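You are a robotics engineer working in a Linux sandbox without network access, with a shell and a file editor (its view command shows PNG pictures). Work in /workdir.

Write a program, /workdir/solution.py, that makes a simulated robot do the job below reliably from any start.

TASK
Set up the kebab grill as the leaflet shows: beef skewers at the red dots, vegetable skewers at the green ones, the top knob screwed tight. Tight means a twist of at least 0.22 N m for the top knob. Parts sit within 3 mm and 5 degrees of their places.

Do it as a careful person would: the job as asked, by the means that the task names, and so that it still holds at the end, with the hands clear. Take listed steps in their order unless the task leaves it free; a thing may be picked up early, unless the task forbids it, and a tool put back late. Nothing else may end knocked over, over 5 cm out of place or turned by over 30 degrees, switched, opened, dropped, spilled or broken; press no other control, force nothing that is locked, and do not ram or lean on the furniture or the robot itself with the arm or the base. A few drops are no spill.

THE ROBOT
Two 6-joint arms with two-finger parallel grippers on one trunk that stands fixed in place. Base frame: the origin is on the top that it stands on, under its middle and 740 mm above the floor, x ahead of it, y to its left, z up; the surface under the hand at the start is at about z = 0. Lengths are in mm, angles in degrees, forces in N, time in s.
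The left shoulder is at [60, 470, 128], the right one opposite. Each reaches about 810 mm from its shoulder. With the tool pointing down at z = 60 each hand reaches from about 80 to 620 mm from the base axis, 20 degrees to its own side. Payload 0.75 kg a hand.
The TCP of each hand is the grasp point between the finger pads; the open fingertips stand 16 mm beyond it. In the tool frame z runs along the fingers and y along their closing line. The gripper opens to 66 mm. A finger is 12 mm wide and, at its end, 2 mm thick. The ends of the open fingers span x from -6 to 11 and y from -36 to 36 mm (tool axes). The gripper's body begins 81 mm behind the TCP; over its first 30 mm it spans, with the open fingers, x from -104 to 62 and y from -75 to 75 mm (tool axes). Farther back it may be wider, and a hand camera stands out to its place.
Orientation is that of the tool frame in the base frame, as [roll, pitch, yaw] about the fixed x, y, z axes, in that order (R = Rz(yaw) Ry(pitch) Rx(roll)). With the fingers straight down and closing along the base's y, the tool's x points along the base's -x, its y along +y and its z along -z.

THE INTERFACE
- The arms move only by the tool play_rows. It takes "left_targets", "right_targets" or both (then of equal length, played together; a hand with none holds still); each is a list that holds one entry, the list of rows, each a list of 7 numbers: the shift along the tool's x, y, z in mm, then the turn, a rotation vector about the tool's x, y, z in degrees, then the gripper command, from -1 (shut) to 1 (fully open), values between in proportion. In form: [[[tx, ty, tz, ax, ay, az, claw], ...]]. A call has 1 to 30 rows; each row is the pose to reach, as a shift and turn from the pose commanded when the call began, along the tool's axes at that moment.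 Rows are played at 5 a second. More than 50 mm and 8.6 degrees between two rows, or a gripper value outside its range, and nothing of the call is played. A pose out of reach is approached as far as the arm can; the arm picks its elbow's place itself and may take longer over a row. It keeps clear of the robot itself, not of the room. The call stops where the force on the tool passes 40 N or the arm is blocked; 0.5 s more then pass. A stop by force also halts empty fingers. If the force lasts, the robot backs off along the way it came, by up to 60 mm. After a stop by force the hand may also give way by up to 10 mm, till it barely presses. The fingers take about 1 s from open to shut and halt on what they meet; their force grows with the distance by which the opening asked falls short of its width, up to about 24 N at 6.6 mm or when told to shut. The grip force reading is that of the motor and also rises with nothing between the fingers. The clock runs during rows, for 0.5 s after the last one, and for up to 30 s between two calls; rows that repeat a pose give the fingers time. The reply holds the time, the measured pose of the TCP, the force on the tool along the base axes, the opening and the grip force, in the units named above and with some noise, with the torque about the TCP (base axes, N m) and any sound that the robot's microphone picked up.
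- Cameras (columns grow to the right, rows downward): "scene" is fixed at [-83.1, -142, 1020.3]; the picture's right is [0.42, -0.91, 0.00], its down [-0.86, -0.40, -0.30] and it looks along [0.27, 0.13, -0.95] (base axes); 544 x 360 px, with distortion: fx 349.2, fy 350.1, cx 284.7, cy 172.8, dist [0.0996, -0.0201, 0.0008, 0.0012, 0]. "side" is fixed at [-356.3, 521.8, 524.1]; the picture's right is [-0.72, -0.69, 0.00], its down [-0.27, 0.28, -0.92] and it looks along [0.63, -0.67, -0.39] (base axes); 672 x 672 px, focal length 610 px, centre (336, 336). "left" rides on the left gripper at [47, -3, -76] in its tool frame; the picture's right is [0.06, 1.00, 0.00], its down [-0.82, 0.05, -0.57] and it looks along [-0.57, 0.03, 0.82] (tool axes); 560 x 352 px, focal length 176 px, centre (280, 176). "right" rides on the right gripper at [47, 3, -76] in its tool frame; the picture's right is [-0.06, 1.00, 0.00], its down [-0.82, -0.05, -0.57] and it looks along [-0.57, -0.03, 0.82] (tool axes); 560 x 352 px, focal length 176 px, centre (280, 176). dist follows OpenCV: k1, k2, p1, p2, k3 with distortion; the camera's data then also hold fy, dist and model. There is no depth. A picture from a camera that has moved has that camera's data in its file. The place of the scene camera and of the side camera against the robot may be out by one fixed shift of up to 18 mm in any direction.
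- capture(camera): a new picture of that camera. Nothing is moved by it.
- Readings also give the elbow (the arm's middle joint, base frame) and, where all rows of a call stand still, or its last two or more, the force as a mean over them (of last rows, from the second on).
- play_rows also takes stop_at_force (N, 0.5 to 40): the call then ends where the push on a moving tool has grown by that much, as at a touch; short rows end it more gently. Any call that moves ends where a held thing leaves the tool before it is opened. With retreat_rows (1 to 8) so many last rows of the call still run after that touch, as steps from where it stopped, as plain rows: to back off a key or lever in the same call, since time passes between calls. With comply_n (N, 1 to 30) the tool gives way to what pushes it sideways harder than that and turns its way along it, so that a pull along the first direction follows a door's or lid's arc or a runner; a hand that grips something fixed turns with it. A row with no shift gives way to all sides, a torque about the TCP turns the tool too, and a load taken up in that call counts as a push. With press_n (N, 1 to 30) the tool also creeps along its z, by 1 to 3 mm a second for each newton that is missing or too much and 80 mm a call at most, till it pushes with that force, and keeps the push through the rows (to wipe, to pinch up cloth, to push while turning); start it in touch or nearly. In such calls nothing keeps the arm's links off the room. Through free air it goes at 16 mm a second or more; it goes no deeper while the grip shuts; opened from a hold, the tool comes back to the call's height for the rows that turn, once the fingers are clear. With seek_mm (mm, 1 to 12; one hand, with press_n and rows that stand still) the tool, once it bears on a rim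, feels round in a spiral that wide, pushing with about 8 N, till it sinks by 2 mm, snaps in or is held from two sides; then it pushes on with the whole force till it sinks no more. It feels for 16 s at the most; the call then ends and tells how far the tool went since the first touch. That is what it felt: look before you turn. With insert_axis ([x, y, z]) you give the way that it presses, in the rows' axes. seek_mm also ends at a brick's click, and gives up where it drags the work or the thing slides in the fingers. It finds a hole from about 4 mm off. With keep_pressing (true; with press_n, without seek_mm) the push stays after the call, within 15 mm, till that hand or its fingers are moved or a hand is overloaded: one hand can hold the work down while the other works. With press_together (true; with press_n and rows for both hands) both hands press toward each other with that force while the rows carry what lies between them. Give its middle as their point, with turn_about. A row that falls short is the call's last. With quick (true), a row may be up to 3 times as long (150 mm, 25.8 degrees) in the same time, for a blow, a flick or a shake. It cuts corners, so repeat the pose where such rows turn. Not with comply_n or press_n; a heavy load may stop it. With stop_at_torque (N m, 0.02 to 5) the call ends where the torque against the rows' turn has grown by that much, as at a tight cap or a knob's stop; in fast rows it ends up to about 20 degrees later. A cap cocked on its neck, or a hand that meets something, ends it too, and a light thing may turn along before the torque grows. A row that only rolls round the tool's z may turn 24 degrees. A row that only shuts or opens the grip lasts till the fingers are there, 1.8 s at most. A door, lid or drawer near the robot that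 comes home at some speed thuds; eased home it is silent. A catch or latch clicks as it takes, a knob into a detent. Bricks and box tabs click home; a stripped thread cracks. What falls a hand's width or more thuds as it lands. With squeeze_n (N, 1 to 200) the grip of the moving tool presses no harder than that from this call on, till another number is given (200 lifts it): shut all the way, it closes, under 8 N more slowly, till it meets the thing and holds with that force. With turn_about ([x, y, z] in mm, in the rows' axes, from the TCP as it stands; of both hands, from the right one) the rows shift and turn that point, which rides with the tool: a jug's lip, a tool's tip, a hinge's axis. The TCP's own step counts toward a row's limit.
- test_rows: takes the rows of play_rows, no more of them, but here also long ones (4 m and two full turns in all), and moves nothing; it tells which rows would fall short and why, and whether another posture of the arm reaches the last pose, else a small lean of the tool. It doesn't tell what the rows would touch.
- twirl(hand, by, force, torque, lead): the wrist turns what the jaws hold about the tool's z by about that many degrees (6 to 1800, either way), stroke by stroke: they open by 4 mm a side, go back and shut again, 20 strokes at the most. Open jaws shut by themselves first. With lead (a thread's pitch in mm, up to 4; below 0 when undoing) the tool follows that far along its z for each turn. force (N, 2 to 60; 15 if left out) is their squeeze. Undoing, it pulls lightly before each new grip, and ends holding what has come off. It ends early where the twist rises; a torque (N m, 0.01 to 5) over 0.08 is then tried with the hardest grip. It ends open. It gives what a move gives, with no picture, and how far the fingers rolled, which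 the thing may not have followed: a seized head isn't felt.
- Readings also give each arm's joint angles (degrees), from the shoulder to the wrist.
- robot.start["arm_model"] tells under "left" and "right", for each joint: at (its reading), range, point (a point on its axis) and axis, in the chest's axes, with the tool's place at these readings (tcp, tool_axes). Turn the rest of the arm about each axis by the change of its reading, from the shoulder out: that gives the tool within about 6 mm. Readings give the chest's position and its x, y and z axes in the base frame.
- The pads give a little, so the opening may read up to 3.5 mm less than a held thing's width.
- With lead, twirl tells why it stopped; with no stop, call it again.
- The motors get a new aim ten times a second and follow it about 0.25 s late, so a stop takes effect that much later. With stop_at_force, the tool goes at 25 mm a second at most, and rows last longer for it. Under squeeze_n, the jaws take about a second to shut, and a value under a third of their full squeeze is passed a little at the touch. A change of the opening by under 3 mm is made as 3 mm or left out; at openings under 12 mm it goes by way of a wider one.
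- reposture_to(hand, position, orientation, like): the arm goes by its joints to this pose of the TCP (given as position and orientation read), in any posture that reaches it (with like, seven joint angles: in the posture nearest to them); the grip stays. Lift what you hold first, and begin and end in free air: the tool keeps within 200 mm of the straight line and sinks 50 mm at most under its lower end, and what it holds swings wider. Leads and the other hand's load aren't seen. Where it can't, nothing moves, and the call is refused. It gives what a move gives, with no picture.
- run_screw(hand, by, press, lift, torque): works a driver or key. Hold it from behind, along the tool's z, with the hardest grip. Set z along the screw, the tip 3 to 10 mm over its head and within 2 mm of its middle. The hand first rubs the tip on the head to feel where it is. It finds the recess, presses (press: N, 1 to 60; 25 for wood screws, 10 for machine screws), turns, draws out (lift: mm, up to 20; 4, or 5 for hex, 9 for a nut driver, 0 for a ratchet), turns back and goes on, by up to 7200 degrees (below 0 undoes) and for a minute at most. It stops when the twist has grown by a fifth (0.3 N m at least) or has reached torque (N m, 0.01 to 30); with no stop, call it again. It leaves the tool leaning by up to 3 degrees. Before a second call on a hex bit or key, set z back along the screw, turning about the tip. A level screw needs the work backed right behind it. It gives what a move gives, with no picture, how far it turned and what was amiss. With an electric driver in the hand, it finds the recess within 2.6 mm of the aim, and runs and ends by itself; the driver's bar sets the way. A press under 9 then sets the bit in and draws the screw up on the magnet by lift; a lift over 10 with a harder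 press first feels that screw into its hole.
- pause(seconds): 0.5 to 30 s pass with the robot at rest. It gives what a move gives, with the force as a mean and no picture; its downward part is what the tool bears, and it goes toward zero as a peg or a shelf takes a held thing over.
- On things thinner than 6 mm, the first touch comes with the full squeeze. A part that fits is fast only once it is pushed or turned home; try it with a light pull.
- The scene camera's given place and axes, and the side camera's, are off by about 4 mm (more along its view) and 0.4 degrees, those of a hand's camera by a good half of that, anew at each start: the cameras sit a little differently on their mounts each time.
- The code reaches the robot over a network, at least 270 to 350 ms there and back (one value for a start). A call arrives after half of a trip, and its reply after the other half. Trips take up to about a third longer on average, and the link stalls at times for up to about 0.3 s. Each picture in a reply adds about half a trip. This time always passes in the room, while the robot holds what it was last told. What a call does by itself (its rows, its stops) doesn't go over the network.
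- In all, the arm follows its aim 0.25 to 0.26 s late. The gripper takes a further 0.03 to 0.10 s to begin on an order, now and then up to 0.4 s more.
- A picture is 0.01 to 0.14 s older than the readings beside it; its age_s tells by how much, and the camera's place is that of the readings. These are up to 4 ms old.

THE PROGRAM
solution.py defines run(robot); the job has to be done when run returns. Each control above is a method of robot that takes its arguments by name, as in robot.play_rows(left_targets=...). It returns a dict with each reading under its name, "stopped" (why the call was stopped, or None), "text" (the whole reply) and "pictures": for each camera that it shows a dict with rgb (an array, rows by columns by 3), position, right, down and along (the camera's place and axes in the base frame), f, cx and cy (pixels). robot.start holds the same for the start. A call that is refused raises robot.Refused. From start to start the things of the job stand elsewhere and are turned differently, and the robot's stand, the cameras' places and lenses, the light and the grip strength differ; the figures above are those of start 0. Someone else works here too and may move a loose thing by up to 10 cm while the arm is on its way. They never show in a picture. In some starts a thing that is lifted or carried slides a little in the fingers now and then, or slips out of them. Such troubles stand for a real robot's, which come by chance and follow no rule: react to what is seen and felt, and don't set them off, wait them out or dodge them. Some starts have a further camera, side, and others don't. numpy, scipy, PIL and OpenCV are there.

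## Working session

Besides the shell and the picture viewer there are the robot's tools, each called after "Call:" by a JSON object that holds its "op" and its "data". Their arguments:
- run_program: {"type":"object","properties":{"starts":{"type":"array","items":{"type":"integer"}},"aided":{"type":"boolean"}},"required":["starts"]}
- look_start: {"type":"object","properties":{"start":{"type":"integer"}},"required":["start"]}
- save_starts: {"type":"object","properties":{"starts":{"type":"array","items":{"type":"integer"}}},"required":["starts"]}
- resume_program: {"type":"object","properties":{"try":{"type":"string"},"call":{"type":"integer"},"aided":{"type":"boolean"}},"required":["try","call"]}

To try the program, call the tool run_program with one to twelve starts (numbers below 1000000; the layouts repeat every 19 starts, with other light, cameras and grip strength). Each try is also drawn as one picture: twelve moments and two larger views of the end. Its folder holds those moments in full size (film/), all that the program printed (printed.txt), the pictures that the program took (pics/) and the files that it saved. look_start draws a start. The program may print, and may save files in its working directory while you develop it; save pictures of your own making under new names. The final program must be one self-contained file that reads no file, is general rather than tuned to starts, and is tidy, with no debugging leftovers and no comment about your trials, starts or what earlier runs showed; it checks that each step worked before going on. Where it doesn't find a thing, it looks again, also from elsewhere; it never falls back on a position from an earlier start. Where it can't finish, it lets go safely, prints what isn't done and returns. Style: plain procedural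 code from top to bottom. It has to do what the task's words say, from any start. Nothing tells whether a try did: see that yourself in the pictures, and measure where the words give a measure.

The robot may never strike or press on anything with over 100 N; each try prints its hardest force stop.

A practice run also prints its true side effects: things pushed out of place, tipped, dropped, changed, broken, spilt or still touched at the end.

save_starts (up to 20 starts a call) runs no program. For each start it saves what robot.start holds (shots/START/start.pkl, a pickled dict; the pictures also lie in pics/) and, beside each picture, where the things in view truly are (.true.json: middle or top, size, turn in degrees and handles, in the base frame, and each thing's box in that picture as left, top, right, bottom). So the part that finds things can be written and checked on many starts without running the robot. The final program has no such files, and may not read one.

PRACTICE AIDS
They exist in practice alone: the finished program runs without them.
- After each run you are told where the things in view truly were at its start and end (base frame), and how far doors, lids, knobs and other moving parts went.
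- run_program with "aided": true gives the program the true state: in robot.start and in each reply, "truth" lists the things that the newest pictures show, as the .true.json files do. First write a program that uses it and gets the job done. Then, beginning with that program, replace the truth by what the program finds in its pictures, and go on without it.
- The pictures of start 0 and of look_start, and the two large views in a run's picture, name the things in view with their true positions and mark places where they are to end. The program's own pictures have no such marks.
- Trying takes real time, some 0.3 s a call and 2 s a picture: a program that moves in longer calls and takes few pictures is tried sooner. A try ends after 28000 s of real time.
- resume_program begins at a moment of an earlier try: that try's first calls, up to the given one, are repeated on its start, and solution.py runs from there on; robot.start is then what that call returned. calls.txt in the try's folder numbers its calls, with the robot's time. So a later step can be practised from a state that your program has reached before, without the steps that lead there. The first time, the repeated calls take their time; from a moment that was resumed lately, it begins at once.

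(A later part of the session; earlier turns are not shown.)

View /workdir/view/a.png

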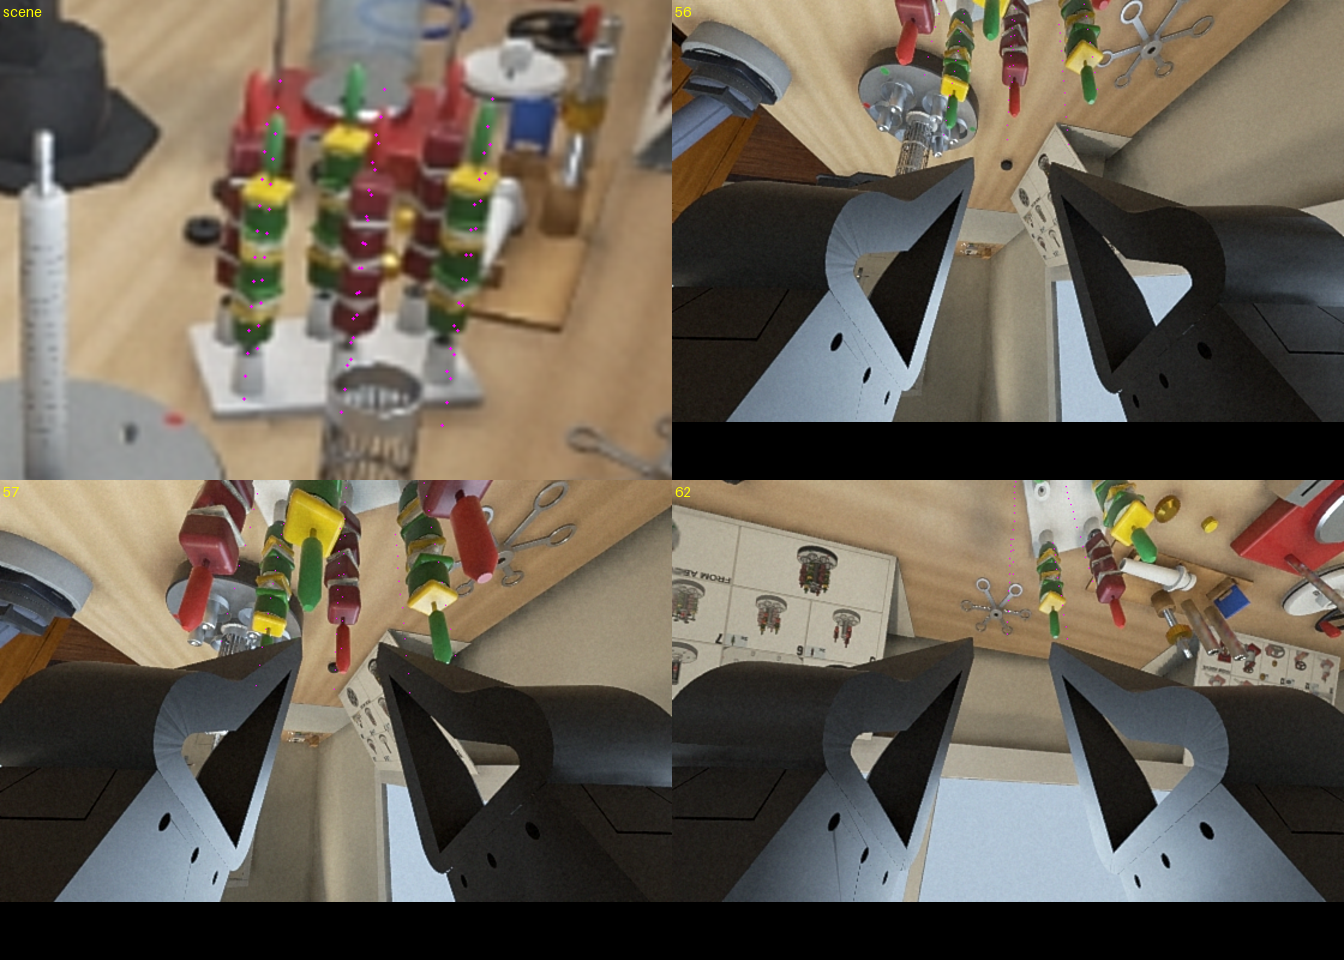

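```bash
cd /workdir && ls && wc -l src/*.py
```

```text
bak
d1.txt
d2.txt
dig.py
dimfit.py
dry.py
fake.py
lib.py
mk.sh
pics
replay.py
runs
shots
solution.py
src
start0
sub.py
t1.py
t10.py
t11.py
t12.py
t13.py
t14.py
t15.py
t16.py
t17.py
t18.py
t19.py
t2.py
t20.py
t21.py
t22.py
t23.py
t24.py
t25.py
t26.py
t27.py
t28.py
t29.py
t3.py
t30.py
t31.py
t32.py
t33.py
t34.py
t35.py
t36.py
t37.py
t38.py
t39.py
t4.py
t40.py
t41.py
t42.py
t43.py
t44.py
t45.py
t5.py
t50.py
t51.py
t52.py
t53.py
t54.py
t55.py
t56.py
t57.py
t58.py
t59.py
t6.py
t60.py
t61.py
t62.py
t63.py
t64.py
t65.py
t66.py
t67.py
t68.py
t69.py
t7.py
t70.py
t71.py
t72.py
t73.py
t74.py
t75.py
t76.py
t77.py
t78.py
t79.py
t8.py
t80.py
t81.py
t82.py
t83.py
t84.py
t85.py
t86.py
t87.py
t88.py
t89.py
t9.py
v.py
view
views003.pkl
views003b.pkl
   113 src/a_kin.py
   165 src/b_plan.py
   159 src/c_see.py
   227 src/d_move.py
   122 src/e_cal.py
    33 src/exp2.py
    46 src/exp_common.py
   193 src/f_parts.py
   252 src/g_survey.py
   142 src/g_zlost.py
   739 src/h_work.py
   112 src/kin.py
    47 src/vis0.py
    65 src/x_cal.py
    46 src/x_data.py
    42 src/x_dev.py
    32 src/y_exp1.py
    62 src/y_exp2.py
    17 src/y_full.py
    70 src/y_scen.py
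  2684 total
```

```bash
cd /workdir && cat src/a_*.py src/b_*.py
```

```text
import numpy as np
import cv2
from scipy import ndimage
from scipy.optimize import least_squares
from scipy.spatial.transform import Rotation

# ---------------------------------------------------------------- geometry and kinematics

HANDS = ("left", "right")
OTHER = {"left": "right", "right": "left"}
SHOULDER = {"left": np.array([60.0, 470.0, 128.0]), "right": np.array([60.0, -470.0, 128.0])}
UPPER, BEND, FORE, TOOL = 305.85, np.radians(11.227), 300.0, 199.7
JOINT_LOW = np.radians([-168, -85, 27, -168, 14, -170.0])
JOINT_HIGH = np.radians([168, 66, 143, 168, 121, 170.0])
UP = np.array([0.0, 0.0, 1.0])
rad, deg, norm = np.radians, np.degrees, np.linalg.norm


def turn(axis, a):
    """Rotations by the angles a about coordinate axis 0, 1 or 2."""
    a = np.asarray(a, float)
    i, j = (axis + 1) % 3, (axis + 2) % 3
    R = np.zeros(a.shape + (3, 3))
    R[..., axis, axis] = 1
    R[..., i, i] = R[..., j, j] = np.cos(a)
    R[..., j, i] = np.sin(a)
    R[..., i, j] = -np.sin(a)
    return R


def frame(p=(0, 0, 0), R=np.eye(3)):
    p = np.asarray(p, float)
    T = np.zeros(np.broadcast_shapes(p.shape[:-1], R.shape[:-2]) + (4, 4))
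    T[..., :3, :3], T[..., :3, 3], T[..., 3, 3] = R, p, 1
    return T


def inv(T):
    return np.linalg.inv(T)


def apply(T, P):
    return np.asarray(P, float) @ np.swapaxes(T[..., :3, :3], -1, -2) + (T[:3, 3] if T.ndim == 2 else T[:, None, :3, 3])


def rotvec(R):
    return Rotation.from_matrix(R).as_rotvec()


def nudge(x):
    """Frame from a shift and a rotation vector."""
    return frame(x[:3], cv2.Rodrigues(np.array(x[3:6], float))[0])


def wrap(a, period=2 * np.pi):
    return (a + period / 2) % period - period / 2


def unit(v):
    return v / np.maximum(norm(v, axis=-1, keepdims=True), 1e-9)


def polar(r, a, z=0.0):
    return np.stack(np.broadcast_arrays(r * np.cos(a), r * np.sin(a), z), -1).astype(float)


def bearing(v):
    return np.arctan2(v[..., 1], v[..., 0])


def chain(h, q):
    """Elbow and wrist places and the rotations of upper arm, forearm, wrist and tool."""
    q = np.asarray(q, float)
    R1 = turn(2, q[..., 0]) @ turn(1, q[..., 1])
    R2 = R1 @ turn(1, q[..., 2]) @ turn(2, q[..., 3])
    R3 = R2 @ turn(1, q[..., 4])
    elbow = SHOULDER[h] + UPPER * (R1 @ np.array([np.sin(BEND), 0, np.cos(BEND)]))
    return elbow, elbow + FORE * R2[..., 2], R1, R2, R3, R3 @ turn(2, q[..., 5])


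def fk(h, q):
    _, wrist, _, _, _, R = chain(h, q)
    return frame(wrist + TOOL * R[..., 2], R)


def ik(h, T):
    """Elbow-up joint angles for tool poses; out of reach the elbow comes out straight."""
    w = T[..., :3, 3] - TOOL * T[..., :3, 2] - SHOULDER[h]
    c = np.clip(((w * w).sum(-1) - UPPER ** 2 - FORE ** 2) / (2 * UPPER * FORE), -1, 1)
    e = np.arccos(c)
    s = np.arctan2(np.hypot(w[..., 0], w[..., 1]), w[..., 2]) - np.arctan2(FORE * np.sin(e), UPPER + FORE * c)
    M = np.swapaxes(turn(2, bearing(w)) @ turn(1, s + e), -1, -2) @ T[..., :3, :3]
    return np.stack([bearing(w), s - BEND, e + BEND, np.arctan2(M[..., 1, 2], M[..., 0, 2]),
                     np.arccos(np.clip(M[..., 2, 2], -1, 1)), np.arctan2(M[..., 2, 1], -M[..., 2, 0])], -1)


def jacobian(h, q, point=None):
    elbow, wrist, R1, R2, R3, R = chain(h, q)
    point = wrist + TOOL * R[:, 2] if point is None else point
    axes = np.array([UP, R1[:, 1], R1[:, 1], R2[:, 2], R2[:, 1], R3[:, 2]])
    at = np.array([SHOULDER[h], SHOULDER[h], elbow, wrist, wrist, wrist])
    return np.vstack([np.cross(axes, point - at).T, axes.T])


def tool_axes(azimuth, tilt, roll=0.0):
    """Tool pointing down with its tip swung toward the azimuth; at roll 0 its camera hangs underneath."""
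    return turn(2, azimuth) @ turn(1, np.pi - np.asarray(tilt)) @ turn(2, roll)


def read_pose(reply, h):
    return frame(reply[h + "_position"], Rotation.from_euler("xyz", reply[h + "_orientation"], degrees=True).as_matrix())


# ---------------------------------------------------------------- clearance and path planning

arms = {h: {} for h in HANDS}
posts = {}      # name -> upright cylinders as rows of x, y, radius, foot, top
slabs = {}      # name -> (frame, half sizes) of a box
dice = np.random.default_rng(0)

BODY = np.array([[x, y, -86, 16] for x in (-10, 10) for y in np.linspace(-61, 61, 8)]
                + [[53, 0, -82, 11], [35, 0, -86, 6], [24, 0, -97, 9], [-14, 0, -117, 30], [-26, 0, -96, 16],
                   [0, 0, -160, 42], [0, 0, -200, 42], [-55, 0, -124, 16]]
                + [[x, y, z, 19] for x, z in ((-80, -122), (-96, -113)) for y in (-10, 10)], float)
LEVERS = np.array([500, 500, 400, 150, 220, 100.0])


def hand_balls(opening):
    """Balls (x, y, z, radius) that fill the fingers and the gripper, in the tool frame."""
    rows = []
    for z in (15, 11, 6, 0, -8, -17, -28, -40, -50, -64):
        grow = min(16 - z, 62) * 24 / 62
        r = 1 + grow / 2
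        wide = max((6 + grow if z > -60 else 22) - r, 0)
        rows += [[x, s * (opening / 2 + r), z, r] for x in (-wide, 0, wide) for s in (-1, 1)]
    return np.vstack([rows, BODY])


def arm_balls(h, q, balls):
    """Centres and radii of the balls of the hand and the two links, for rows of joint angles."""
    elbow, wrist, _, _, _, R = chain(h, q)
    hand = apply(frame(wrist + TOOL * R[..., 2], R), balls[:, :3])
    t = np.linspace(0, 1, 8)[None, :-1, None]
    fore = elbow[:, None] + t * (wrist - elbow)[:, None]
    upper = elbow[:, None] + t[:, 1:6] * (SHOULDER[h] - elbow)[:, None]
    return np.concatenate([hand, fore, upper], 1), np.r_[balls[:, 3], 55, 48, 32, 30, 30, 38, 42, np.full(5, 48)]


def arm_posts(h, q=None):
    """The arm without its load, as upright cylinders."""
    C, radii = arm_balls(h, (arms[h]["q"] if q is None else q)[None], hand_balls(arms[h]["opening"]))
    return np.c_[C[0, :, :2], radii, C[0, :, 2] - radii, C[0, :, 2] + radii]


def gap_to_posts(C, radii, rows):
    dr = np.hypot(C[..., 0, None] - rows[:, 0], C[..., 1, None] - rows[:, 1]) - rows[:, 2]
    dz = np.maximum(rows[:, 3] - C[..., 2, None], C[..., 2, None] - rows[:, 4])
    d = np.hypot(np.maximum(dr, 0), np.maximum(dz, 0)) + np.minimum(np.maximum(dr, dz), 0)
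    return (d.min(-1) - radii).min(-1)


def joint_room(h, q):
    """How many degrees the joints are from the ends of their ranges, and the wrist from the waist's axis."""
    read = q - arms[h]["offset"]
    out = UPPER * np.sin(q[..., 1] + BEND) + FORE * np.sin(q[..., 1] + q[..., 2])
    return np.minimum(deg(np.minimum(read - JOINT_LOW, JOINT_HIGH - read).min(-1)), (out - 65) / 5)


def clearance(h, q, balls=None, skip=(), give=0.0):
    """Least gap between the arm with its load and all else, for rows of joint angles; -99 outside the joints' ranges."""
    q = np.atleast_2d(q)
    gap = np.full(len(q), -99.0)
    ok = joint_room(h, q) >= -give
    if not ok.any():
        return gap
    if balls is None:
        balls = np.vstack([hand_balls(arms[h]["opening"]), arms[h]["load"]])
    C, radii = arm_balls(h, q[ok], balls)
    C = C.astype(np.float32)
    n = len(balls)
    least = (C[..., 2] - radii).min(1)
    rows = np.array([r for name, group in posts.items() if name not in skip for r in group], np.float32)
    least = np.minimum(least, gap_to_posts(C, radii, rows))
    least = np.minimum(least, gap_to_posts(C[:, :n], radii[:n], np.array(
        [[*SHOULDER[h][:2], 108, 0, 20], [*SHOULDER[h][:2], 70, 0, 175]], np.float32)))
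    for name, (T, half) in slabs.items():
        if name not in skip:
            d = np.abs((C - T[:3, 3].astype(np.float32)) @ T[:3, :3].astype(np.float32)) - half
            least = np.minimum(least, (norm(np.maximum(d, 0), axis=-1) + np.minimum(d.max(-1), 0) - radii).min(1))
    big = np.flatnonzero(radii[:n] > 8)
    own = norm(C[:, big, None] - C[:, None, [n + 1, n + 2, n + 3, n + 4, n + 7, n + 8, n + 9, n + 10]], axis=-1)
    least = np.minimum(least, 5 * (own - radii[big, None] - 30).min((1, 2)))
    mate = OTHER[h]
    if mate not in skip:
        D, sizes = arm_balls(mate, arms[mate]["q"][None], np.vstack([hand_balls(arms[mate]["opening"]), arms[mate]["load"]]))
        D, sizes = D[0, sizes > 4].astype(np.float32), sizes[sizes > 4]
        square = (C * C).sum(-1)[..., None] + (D * D).sum(-1) - 2 * C @ D.T
        least = np.minimum(least, ((np.sqrt(np.maximum(square, 0)) - sizes).min(-1) - radii).min(1) - 15)
    gap[ok] = least
    return gap


def find_path(h, start, goal, joints_of, weights, low, high, margin=20.0):
    """Joint angles along a clear path between two configurations, or None."""
    ends = np.array([start, goal])
    give = max(0.1 - joint_room(h, joints_of(ends)[0]), 0)
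    slack = np.minimum(clearance(h, joints_of(ends), give=give), margin) - 1.5
    if slack[1] < -20:
        return None

    def between(a, b, step=12.0):
        return np.linspace(a, b, int(norm((b - a) * weights) / step) + 2)

    def clear(a, b, ease=1.0):
        c = between(a, b)
        q = joints_of(c)
        if np.abs(np.diff(q, axis=0)).max() > 0.5:
            return False
        need = np.minimum((slack + 0.15 * norm((c[:, None] - ends) * weights, axis=-1)).min(1), ease * margin)
        return all((clearance(h, q[k::4], give=give) >= need[k::4]).all() for k in (2, 0, 1, 3) if k < len(q))

    route = [start, goal] if clear(start, goal) else None
    trees = [[(start, -1)], [(goal, -1)]]
    for n in range(0 if route else 800):
        tree, mate, ease = trees[n % 2], trees[1 - n % 2], np.clip(1.15 - n / 1000, 0.65, 1)
        aim = dice.uniform(low, high)
        if n % 3:
            aim = np.clip(ends[0] + dice.uniform() * (ends[1] - ends[0]) + dice.normal(0, 130, len(aim)) / weights, low, high)
        i = int(np.argmin([norm((c - aim) * weights) for c, _ in tree]))
        aim = tree[i][0] + (aim - tree[i][0]) * min(1, dice.uniform(50, 220) / norm((aim - tree[i][0]) * weights))
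        if not clear(tree[i][0], aim, ease):
            continue
        tree.append((aim, i))
        j = int(np.argmin([norm((c - aim) * weights) for c, _ in mate]))
        if clear(aim, mate[j][0], ease):
            halves = []
            for t, k in ((tree, len(tree) - 1), (mate, j)):
                halves.append([])
                while k >= 0:
                    halves[-1].append(t[k][0])
                    k = t[k][1]
            route = halves[n % 2][::-1] + halves[1 - n % 2]
            break
    if route is None:
        return None
    for _ in range(30 if len(route) > 2 else 0):
        i, j = sorted(dice.choice(len(route) - 1, 2, replace=False))
        a = route[i] + dice.uniform() * (route[i + 1] - route[i])
        b = route[j] + dice.uniform() * (route[j + 1] - route[j])
        if clear(a, b):
            route = route[:i + 1] + [a, b] + route[j + 1:]
    return joints_of(np.vstack([start] + [between(a, b, 5.0)[1:] for a, b in zip(route, route[1:])]))


def free_path(h, q, margin=20.0):
    return find_path(h, arms[h]["q"], q, lambda c: c, LEVERS, JOINT_LOW, JOINT_HIGH, margin)


def level_path(h, T, margin=20.0):
    """A path on which the tool turns about the vertical alone, so that its load stays upright."""
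    now = fk(h, arms[h]["q"])
    spin = T[:3, :3] @ now[:3, :3].T
    angle = np.arctan2(spin[1, 0] - spin[0, 1], spin[0, 0] + spin[1, 1])
    lean = rotvec(turn(2, -angle) @ spin)
    for total in (angle, angle - np.sign(angle) * 2 * np.pi):
        start, goal = np.r_[now[:3, 3], 0, 0], np.r_[T[:3, 3], total, 1]

        def joints_of(c):
            return ik(h, frame(c[:, :3], turn(2, c[:, 3]) @ Rotation.from_rotvec(c[:, 4:] * lean).as_matrix() @ now[:3, :3]))

        low = np.r_[np.minimum(start, goal)[:3] - [200, 200, 20], min(total, 0) - 1, 0]
        high = np.r_[np.maximum(start, goal)[:3] + [200, 200, 220], max(total, 0) + 1, 1]
        path = find_path(h, start, goal, joints_of, np.array([1, 1, 1, 170, 1 + 200 * norm(lean)]), low, high, margin)
        if path is not None:
            return path
    return None
```

```bash
cd /workdir && cat src/c_*.py src/d_*.py
```

```text
# ---------------------------------------------------------------- pictures and edge fitting

RED, LIGHT, COOL = np.array([1.0, -1, 0]), np.array([0.3, 0.4, 0.3]), np.array([-1.0, 0, 1])


def make_view(picture):
    u, _, vt = np.linalg.svd(np.array([picture["right"], picture["down"], picture["along"]], float).T)
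    rgb = np.asarray(picture["rgb"], np.float32)
    return {"rgb": rgb, "T": frame(picture["position"], u @ vt), "dist": picture.get("dist"),
            "f": np.array([picture["f"], picture.get("fy", picture["f"])]),
            "c": np.array([picture["cx"], picture["cy"]]) - 0.5, "open": np.ones(rgb.shape[:2], np.float32)}


def project(view, P, T=None):
    T = view["T"] if T is None else T
    C = (np.asarray(P, float) - T[:3, 3]) @ T[:3, :3]
    n = np.clip(C[..., :2] / np.maximum(C[..., 2:], 1e-3), -30, 30)
    if view["dist"] is not None:
        k1, k2, p1, p2, k3 = view["dist"]
        x, y = n[..., 0], n[..., 1]
        r = np.minimum(x * x + y * y, 1.9)
        g = 1 + r * (k1 + r * (k2 + r * k3))
        n = np.stack([x * g + 2 * p1 * x * y + p2 * (r + 2 * x * x), y * g + p1 * (r + 2 * y * y) + 2 * p2 * x * y], -1)
    return n * view["f"] + view["c"]


def sample(image, uv):
    flat = uv.reshape(-1, 2).astype(np.float32)
    padded = np.concatenate([flat, np.zeros((1024 - len(flat) % 1024, 2), np.float32)]).reshape(-1, 1024, 2)
    values = cv2.remap(image, padded, None, cv2.INTER_LINEAR, borderMode=cv2.BORDER_CONSTANT)
    return values.reshape((-1,) + image.shape[2:])[:len(flat)].reshape(uv.shape[:-1] + image.shape[2:])


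def cover(view, P, grow=2, T=None):
    """Marks what lies behind the convex hull of the points as unseen."""
    hull = cv2.convexHull(np.round(project(view, P, T)).astype(np.int32))
    cv2.fillConvexPoly(view["open"], hull, 0)
    cv2.polylines(view["open"], [hull], True, 0, 2 * grow + 1)


def cover_fingers(view, mount, opening):
    for s in (-1, 1):
        rings = [[[x, s * (opening / 2 + y), z] for x in (-w, w) for y in (0, t)]
                 for z, w, t in ((16, 6, 2), (-46, 30, 26), (-66, 22, 26))]
        cover(view, rings[0] + rings[1], 4, mount)
        cover(view, rings[1] + rings[2], 8, mount)


def unblocked(eye, P, rows):
    """Whether the sight lines to the points miss the upright cylinders."""
    rows = np.asarray(rows, float).reshape(-1, 5)
    d, o = (P - eye)[:, None], eye[:2] - rows[:, :2]
    a, b = (d[..., :2] ** 2).sum(-1) + 1e-9, (d[..., :2] * o).sum(-1)
    square = b * b - a * ((o * o).sum(-1) - rows[:, 2] ** 2)
    root, dz = np.sqrt(np.maximum(square, 0)), np.where(np.abs(d[..., 2]) < 1e-6, 1e-6, d[..., 2])
    t0, t1 = (rows[:, 3] - eye[2]) / dz, (rows[:, 4] - eye[2]) / dz
    enter = np.maximum(np.maximum((-b - root) / a, np.minimum(t0, t1)), 0)
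    leave = np.minimum(np.minimum((-b + root) / a, np.maximum(t0, t1)), 1)
    return ~((square > 0) & ((leave - enter) * norm(d, axis=-1) > 1.5)).any(1)


def ring(r, z, n, colour=None, at=(0, 0), side=0, eye=None):
    """Edge points of a level circle as rows of place, tangent, outward direction and the colour that falls outward."""
    a = (np.arange(n) + 0.5) * 2 * np.pi / n
    rows = np.hstack([polar(r, a, z) + [at[0], at[1], 0], polar(1, a + np.pi / 2), polar(1, a),
                      np.tile(np.zeros(3) if colour is None else colour, (n, 1))])
    return rows[side * ((eye - rows[:, :3]) * rows[:, 6:9]).sum(1) > 0] if side else rows


def flanks(r, z0, z1, n, eye, colour=None, at=(0, 0)):
    """Edge points on the two outlines of an upright cylinder, as seen from the eye."""
    d = eye[:2] - at
    n = n if norm(d) > 1.1 * r else 0
    a = np.repeat(bearing(d) + np.array([-1, 1]) * np.arccos(min(r / norm(d), 1)), n)
    return np.hstack([polar(r, a, np.tile(np.linspace(z0, z1, n), 2)) + [at[0], at[1], 0], np.tile(UP, (2 * n, 1)), polar(1, a),
                      np.tile(np.zeros(3) if colour is None else colour, (2 * n, 1))])


def edge_profiles(view, T, edges, reach):
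    """Picture places, outward normals and edge strength along these normals; T is the camera in the edges' frame."""
    uv, ahead, outside = project(view, edges[:, :3] + 0.2 * np.stack([0 * edges[:, :3], edges[:, 3:6], edges[:, 6:9]]), T)
    along = unit(ahead - uv)
    normal = along[:, ::-1] * [1, -1]
    normal *= np.where(((outside - uv) * normal).sum(1) < 0, -1, 1)[:, None]
    steps = np.arange(-reach - 1, reach + 1.1, 0.5)
    line = uv[:, None] + steps[:, None] * normal[:, None]
    profile = sum(sample(view["rgb"], line + k * along[:, None]) for k in (-0.8, 0, 0.8)) / 3
    fall = profile[:, :-2] - profile[:, 2:]
    strength = np.where(edges[:, 9:].any(1)[:, None], (fall * edges[:, None, 9:]).sum(-1), norm(fall, axis=-1) / 1.7)
    return uv, normal, strength * (ndimage.minimum_filter1d(sample(view["open"], line), 5)[:, 1:-1] > 0.99)


def find_edges(view, T, edges, reach, least=3.0):
    """The edges that were found, where they are in the picture, their normals and weights."""
    uv, normal, strength = edge_profiles(view, T, edges, reach)
    steps = np.arange(-reach - 0.5, reach + 0.6, 0.5)
    mid, low, high = strength[:, 1:-1], strength[:, :-2], strength[:, 2:]
    peaks = np.where((mid >= low) & (mid > high) & (low != 0) & (high != 0), mid, 0)
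    k = np.argmax(peaks * np.exp(-0.5 * (steps[1:-1] / (0.7 * reach)) ** 2), 1)
    i = np.arange(len(k))
    offset = steps[1:-1][k] + 0.25 * (low - high)[i, k] / np.minimum((low + high - 2 * mid)[i, k], -1e-6)
    good = peaks[i, k] > least
    return edges[good], (uv + offset[:, None] * normal)[good], normal[good], np.minimum(peaks[i, k] / (4 * least), 1)[good]


def fit(shots, x0, spread, reaches=(3, 2, 1.5, 1.5), noise=0.35):
    """Fits x so that model edges meet those of the pictures.

    A shot is a view, a function of x that gives the camera in the model's frame, and a function of that camera
    that gives the edges. Returns x, its information matrix, the share of the edges in view that agree, and how many are in view."""
    x, spread = np.array(x0, float), np.array(spread, float)
    for reach in reaches:
        found, total = [], 0
        for view, camera, model in shots:
            edges = model(camera(x))
            edges = edges[sample(view["open"], project(view, edges[:, :3], camera(x))) > 0.99]
            total += len(edges)
            if len(edges):
                found.append((view, camera) + find_edges(view, camera(x), edges, reach))
        if sum(len(f[2]) for f in found) < 6:
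            return x, np.zeros((len(x), len(x))), 0.0, total
        weight = np.concatenate([f[5] for f in found])

        def miss(x):
            return np.concatenate([((project(v, e[:, :3], camera(x)) - uv) * n).sum(1) for v, camera, e, uv, n, _ in found])

        r = miss(x)
        J = np.stack([(miss(x + step) - r) * 100 for step in np.diag(spread / 100)], 1)
        u = np.zeros(len(x))
        for _ in range(6):
            w = weight / (1 + ((r + J @ u) / (0.3 * reach)) ** 2) ** 2 / noise ** 2
            H = (J.T * w) @ J
            u = -np.linalg.solve(H + np.eye(len(x)), J.T @ (w * r) + (x - x0) / spread)
        x = x + u * spread
    return x, H / np.outer(spread, spread), (np.abs(miss(x)) < 0.7).sum() / total, total


def best_shift(view, T, edges, reach):
    """The shift of the picture, in pixels, at which it shows most of the edges, and how well it shows them."""
    edges = edges[sample(view["open"], project(view, edges[:, :3], T)) > 0.99]
    if len(edges) < 6:
        return np.zeros(2), 0.0
    uv, normal, _ = edge_profiles(view, T, edges, 0)
    smooth = cv2.GaussianBlur(view["rgb"], (0, 0), 1.2)
    slope = np.stack([cv2.Sobel(smooth, -1, 1, 0), cv2.Sobel(smooth, -1, 0, 1)], -1) / -8
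    slope = np.pad(slope * view["open"][..., None, None], ((reach, reach), (reach, reach), (0, 0), (0, 0)))
    score = np.zeros((2 * reach + 1, 2 * reach + 1))
    for (u, v), n, colour in zip(np.round(uv).astype(int), normal, edges[:, 9:]):
        fall = slope[v:v + 2 * reach + 1, u:u + 2 * reach + 1] @ n
        s = np.maximum(fall @ colour, 0) if colour.any() else norm(fall, axis=-1) / 1.7
        score += s / (s + 6)
    return np.array(np.unravel_index(np.argmax(score), score.shape))[::-1] - reach, score.max() / len(edges)


def swing(view, T, point, shift):
    """The small turn of the camera that moves the point by that shift in the picture."""
    uv = project(view, point, T)
    a, b = (unit(np.r_[(p - view["c"]) / view["f"], 1]) for p in (uv, uv + shift))
    return np.cross(b, a)
# ---------------------------------------------------------------- moving

bot = {}
FULL, NOTHING = 66.0, np.zeros((0, 4))
PARK = {"left": rad([10, -45, 105, 0, 95, 0]), "right": rad([-10, -45, 105, 0, 95, 0])}
GIVE = rad([0, 0.18, 0.19, 0.85, 0.55, 0])
STICK = rad([0.25, 0.22, 0.42, 0.15, 0.08, 0.25])


def trouble(why):
    raise RuntimeError(why)


def note_reply(reply):
    bot["reply"] = reply
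    for h, arm in arms.items():
        arm["q"] = ik(h, read_pose(reply, h)) + arm["offset"]
        arm["T"] = fk(h, arm["q"])
        arm["opening"] = reply[h + "_opening"]


def call(name, **arguments):
    try:
        reply = getattr(bot["robot"], name)(**arguments)
    except bot["robot"].Refused as why:
        trouble("a call was refused: %s" % why)
    note_reply(reply)
    return reply


def weight_torques(h, q):
    elbow, wrist, _, _, _, R = chain(h, q)
    masses = ((0.8, 0.35 * SHOULDER[h] + 0.65 * elbow, 2), (0.32, 0.67 * elbow + 0.33 * wrist, 3),
              (0.41, 0.15 * elbow + 0.85 * wrist, 4), (0.67, wrist + 98 * R[:, 2] - 8 * R[:, 0], 6))
    return sum(-0.00981 * m * jacobian(h, q, p)[2] * (np.arange(6) < n) for m, p, n in masses)


def motor_aim(h, q):
    """What the motors must be told for the joints to get to q, against sag and friction."""
    arm = arms[h]
    arm["way"] = np.clip(arm["way"] + (q - arm["goal"]) / rad(0.12), -1, 1)
    arm["goal"] = q
    load = weight_torques(h, q)
    return q - arm["offset"] - GIVE * load + arm["way"] * (STICK + [0, rad(0.065) * abs(load[1]), 0, 0, 0, 0]) + arm["trim"]


def play(h, qs, opening=None, **options):
    """Plays joint angles as rows; the grip goes to the opening, or stays. True if a stop that was asked for ended it."""
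    arm = arms[h]
    arm["grip"] = arm["grip"] if opening is None else float(np.clip(2 * opening / FULL - 1, -1, 1))
    poses = fk(h, np.array([motor_aim(h, q) for q in qs]))
    steps = inv(arm["told"]) @ poses
    rows = np.c_[steps[:, :3, 3], deg(rotvec(steps[:, :3, :3])), np.full(len(steps), arm["grip"])]
    reply = call("play_rows", **{h + "_targets": [rows.tolist()]}, **options)
    arm["told"] = poses[-1]
    if reply["stopped"]:
        forget_aim(h)
        if not options or "left the tool" in reply["stopped"]:
            trouble("a move was " + reply["stopped"])
    return bool(reply["stopped"])


def forget_aim(h):
    """After a stop the motors' aim is known only roughly."""
    arm = arms[h]
    arm.update(goal=arm["q"], way=np.zeros(6), trim=np.zeros(6), sure=False)
    arm["told"] = fk(h, motor_aim(h, arm["q"]))


def renew_aim(h):
    """Gives the motors a known aim where the arm stands, which must be in free air."""
    forget_aim(h)
    T = arms[h]["told"]
    call("reposture_to", hand=h, position=T[:3, 3].tolist(),
         orientation=Rotation.from_matrix(T[:3, :3]).as_euler("xyz", degrees=True).tolist())
    arms[h]["sure"] = True


def follow(h, path, pace=1.0, **options):
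    """Moves along rows of joint angles, with soft starts and stops."""
    T = fk(h, path)
    cost = np.maximum.reduce([norm(np.diff(T[:, :3, 3], axis=0), axis=1) / 33, np.abs(np.diff(path, axis=0)).max(1) / rad(8),
                              norm(rotvec(np.swapaxes(T[:-1, :3, :3], 1, 2) @ T[1:, :3, :3]), axis=1) / rad(6.2)])
    s = np.r_[0, np.cumsum(cost / pace + 1e-9)]
    calls = int(np.ceil(s[-1] / 25))
    for i in range(calls):
        length = s[-1] / calls
        n = int(np.ceil(length)) + (2 if length > 1.5 else 0)
        w = np.minimum(np.minimum(np.arange(n), np.arange(n)[::-1]) + 1, 3)
        t = (i + np.cumsum(w) / w.sum()) * length
        if play(h, np.stack([np.interp(t, s, path[:, j]) for j in range(6)], 1), **options):
            return True
    return False


def line(h, A, B, step=4.0):
    """Joint angles along the straight way between two tool poses."""
    spin = rotvec(B[:3, :3] @ A[:3, :3].T)
    t = np.linspace(0, 1, int(max(norm(B[:3, 3] - A[:3, 3]), 150 * norm(spin)) / step) + 2)[:, None]
    return ik(h, frame(A[:3, 3] + t * (B[:3, 3] - A[:3, 3]), Rotation.from_rotvec(t * spin).as_matrix() @ A[:3, :3]))


def glide(h, T, pace=0.4):
    follow(h, line(h, fk(h, arms[h]["goal"]), T), pace)


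def raised(T, dz):
    return frame([0, 0, dz]) @ T


def miss_at(h, point):
    """How far a point of the tool is from where it was sent."""
    return apply(fk(h, arms[h]["goal"]), point) - apply(arms[h]["T"], point)


def trim_wrist(h, point, gain=0.7):
    """Has the next rows cancel the level miss of a point of the tool, mostly by the wrist, whose joints stick least."""
    arm = arms[h]
    ease = np.array([0.12, 0.05, 0.05, 1, 1, 0.3])
    J = jacobian(h, arm["q"], apply(arm["T"], point))
    J = np.vstack([J[:2], 0.1 * J[2:3], 25 * J[3:]]) * ease
    arm["trim"] = arm["trim"] + gain * ease * np.linalg.solve(J.T @ J + 400 * np.eye(6), J[:2].T @ miss_at(h, point)[:2])


def settle(h, point=(0, 0, 0), within=1.0, tries=5):
    """Repeats the aim with corrections till a point of the tool is where it was sent."""
    arm = arms[h]
    for _ in range(tries):
        miss, lag = miss_at(h, point), arm["goal"] - arm["q"]
        if norm(miss) > 12 or norm(miss[:2]) < within and abs(miss[2]) < 2.5:
            break
        far = np.abs(lag) > rad(0.25)
        if far.any() and (norm(miss[:2]) > 3 or abs(miss[2]) > 2.5):
            arm["trim"] = np.clip(arm["trim"] + 0.6 * lag * far * (arm["way"] * np.sign(lag) > 0.5), -0.015, 0.015)
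            arm["way"] = np.where(far, np.sign(lag), arm["way"])
        else:
            trim_wrist(h, point)
        play(h, [arm["goal"]])


def travel(h, q, margin=20.0, level=False):
    """Moves to the joint angles on a clear path; False if there is none."""
    arm = arms[h]
    if not arm["sure"] or norm(miss_at(h, (0, 0, 0))) > 10:
        renew_aim(h)
    path = level_path(h, fk(h, q), margin) if level else free_path(h, q, margin)
    if path is None:
        return False
    arm["trim"] = np.zeros(6)
    follow(h, path, 0.7 if len(arm["load"]) else 1.0)
    return True


def set_grip(h, opening, rows=1):
    play(h, [arms[h]["goal"]] * rows, opening)


def park(h):
    if np.abs(arms[h]["goal"] - PARK[h]).max() > 0.02 and not (travel(h, PARK[h], 25) or travel(h, PARK[h], 12)):
        trouble("the %s arm has no clear way back" % h)


def look(camera):
    """A new picture with the poses of both hands; in that of a hand its fingers are marked as unseen."""
    view = make_view(bot["robot"].capture(camera=camera)["pictures"][camera])
    view["tools"] = {h: arms[h]["T"] for h in HANDS}
    if camera == "scene":
        view["T"] = bot["scene shift"] @ view["T"]
    else:
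        arm = arms[camera]
        view.update(hand=camera, read=ik(camera, view["T"] @ inv(arm["given mount"])))
        place_view(view)
        cover_fingers(view, arm["mount"], arm["opening"])
    return view


def place_view(view):
    arm = arms[view["hand"]]
    view["tool"] = fk(view["hand"], view["read"] + arm["offset"])
    view["T"] = view["tool"] @ arm["mount"]


def viewpoints(h, target, eyes, dip=14.0):
    """Joint angles that put the hand's camera at the eyes, rolled at random, with the target that far above the picture's middle."""
    ahead = unit(target - eyes)
    R = turn(2, bearing(ahead)) @ turn(1, np.arccos(ahead[:, 2])) @ turn(2, dice.uniform(-np.pi, np.pi, len(eyes))) @ turn(0, rad(-dip))
    return ik(h, frame(eyes, R) @ inv(arms[h]["mount"]))


def peer(h, P, walls, distances, rises, liking=lambda way: 1.0):
    """Takes the hand to where its camera sees the points past the walls, and gives its picture; None if it finds no such place."""
    arm, middle, n = arms[h], P.mean(0), 4000
    far, rise = dice.uniform(*distances, n), rad(dice.uniform(*rises, n))
    ways = polar(np.cos(rise), dice.uniform(-np.pi, np.pi, n), np.sin(rise))
    qs = viewpoints(h, middle, middle + far[:, None] * ways, dice.uniform(-25, 20, n))
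    keep = np.flatnonzero(joint_room(h, qs) > 3)[:900]
    qs, far, ways, blank = qs[keep], far[keep], ways[keep], arm["blank"]
    cameras, walls = fk(h, qs) @ arm["mount"], np.vstack([walls, arm_posts(OTHER[h])])
    seen = sample(blank["open"], project(blank, apply(inv(cameras), P), np.eye(4))) > 0.99
    seen = np.array([(row & unblocked(T[:3, 3], P, walls)).mean() for row, T in zip(seen, cameras)])
    worth = seen ** 4 * liking(ways) / far / (1 + 0.05 * np.abs(qs - arm["q"]).sum(1))
    if arm["opening"] < FULL - 4 and clearance(h, arm["q"], hand_balls(FULL))[0] > 5:
        set_grip(h, FULL)
    best = np.argsort(-worth)
    gaps = np.concatenate([clearance(h, qs[some]) for some in np.array_split(best, 5)])
    for k in best[(seen[best] > 0.6) & (gaps > 22)][:3]:
        if travel(h, qs[k]):
            log("peer", h, seen[k], far[k], ways[k], float(np.mean(liking(ways[k:k + 1]))))
            return look(h)
    return None


def wake(robot):
    bot.update({"robot": robot, "scene shift": np.eye(4), "busy": None})
    cv2.setNumThreads(1)
    for h, arm in arms.items():
        blank = make_view(robot.start["pictures"][h])
        mount = inv(read_pose(robot.start, h)) @ blank["T"]
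        cover_fingers(blank, mount, FULL - 6)
        blank["open"] = cv2.erode(blank["open"], np.ones((15, 15)), borderValue=0)
        del blank["rgb"]
        arm.update({"blank": blank, "given mount": mount, "mount": mount, "offset": np.zeros(6), "load": NOTHING, "grip": 1.0})
    note_reply(robot.start)
    for h in HANDS:
        forget_aim(h)
```

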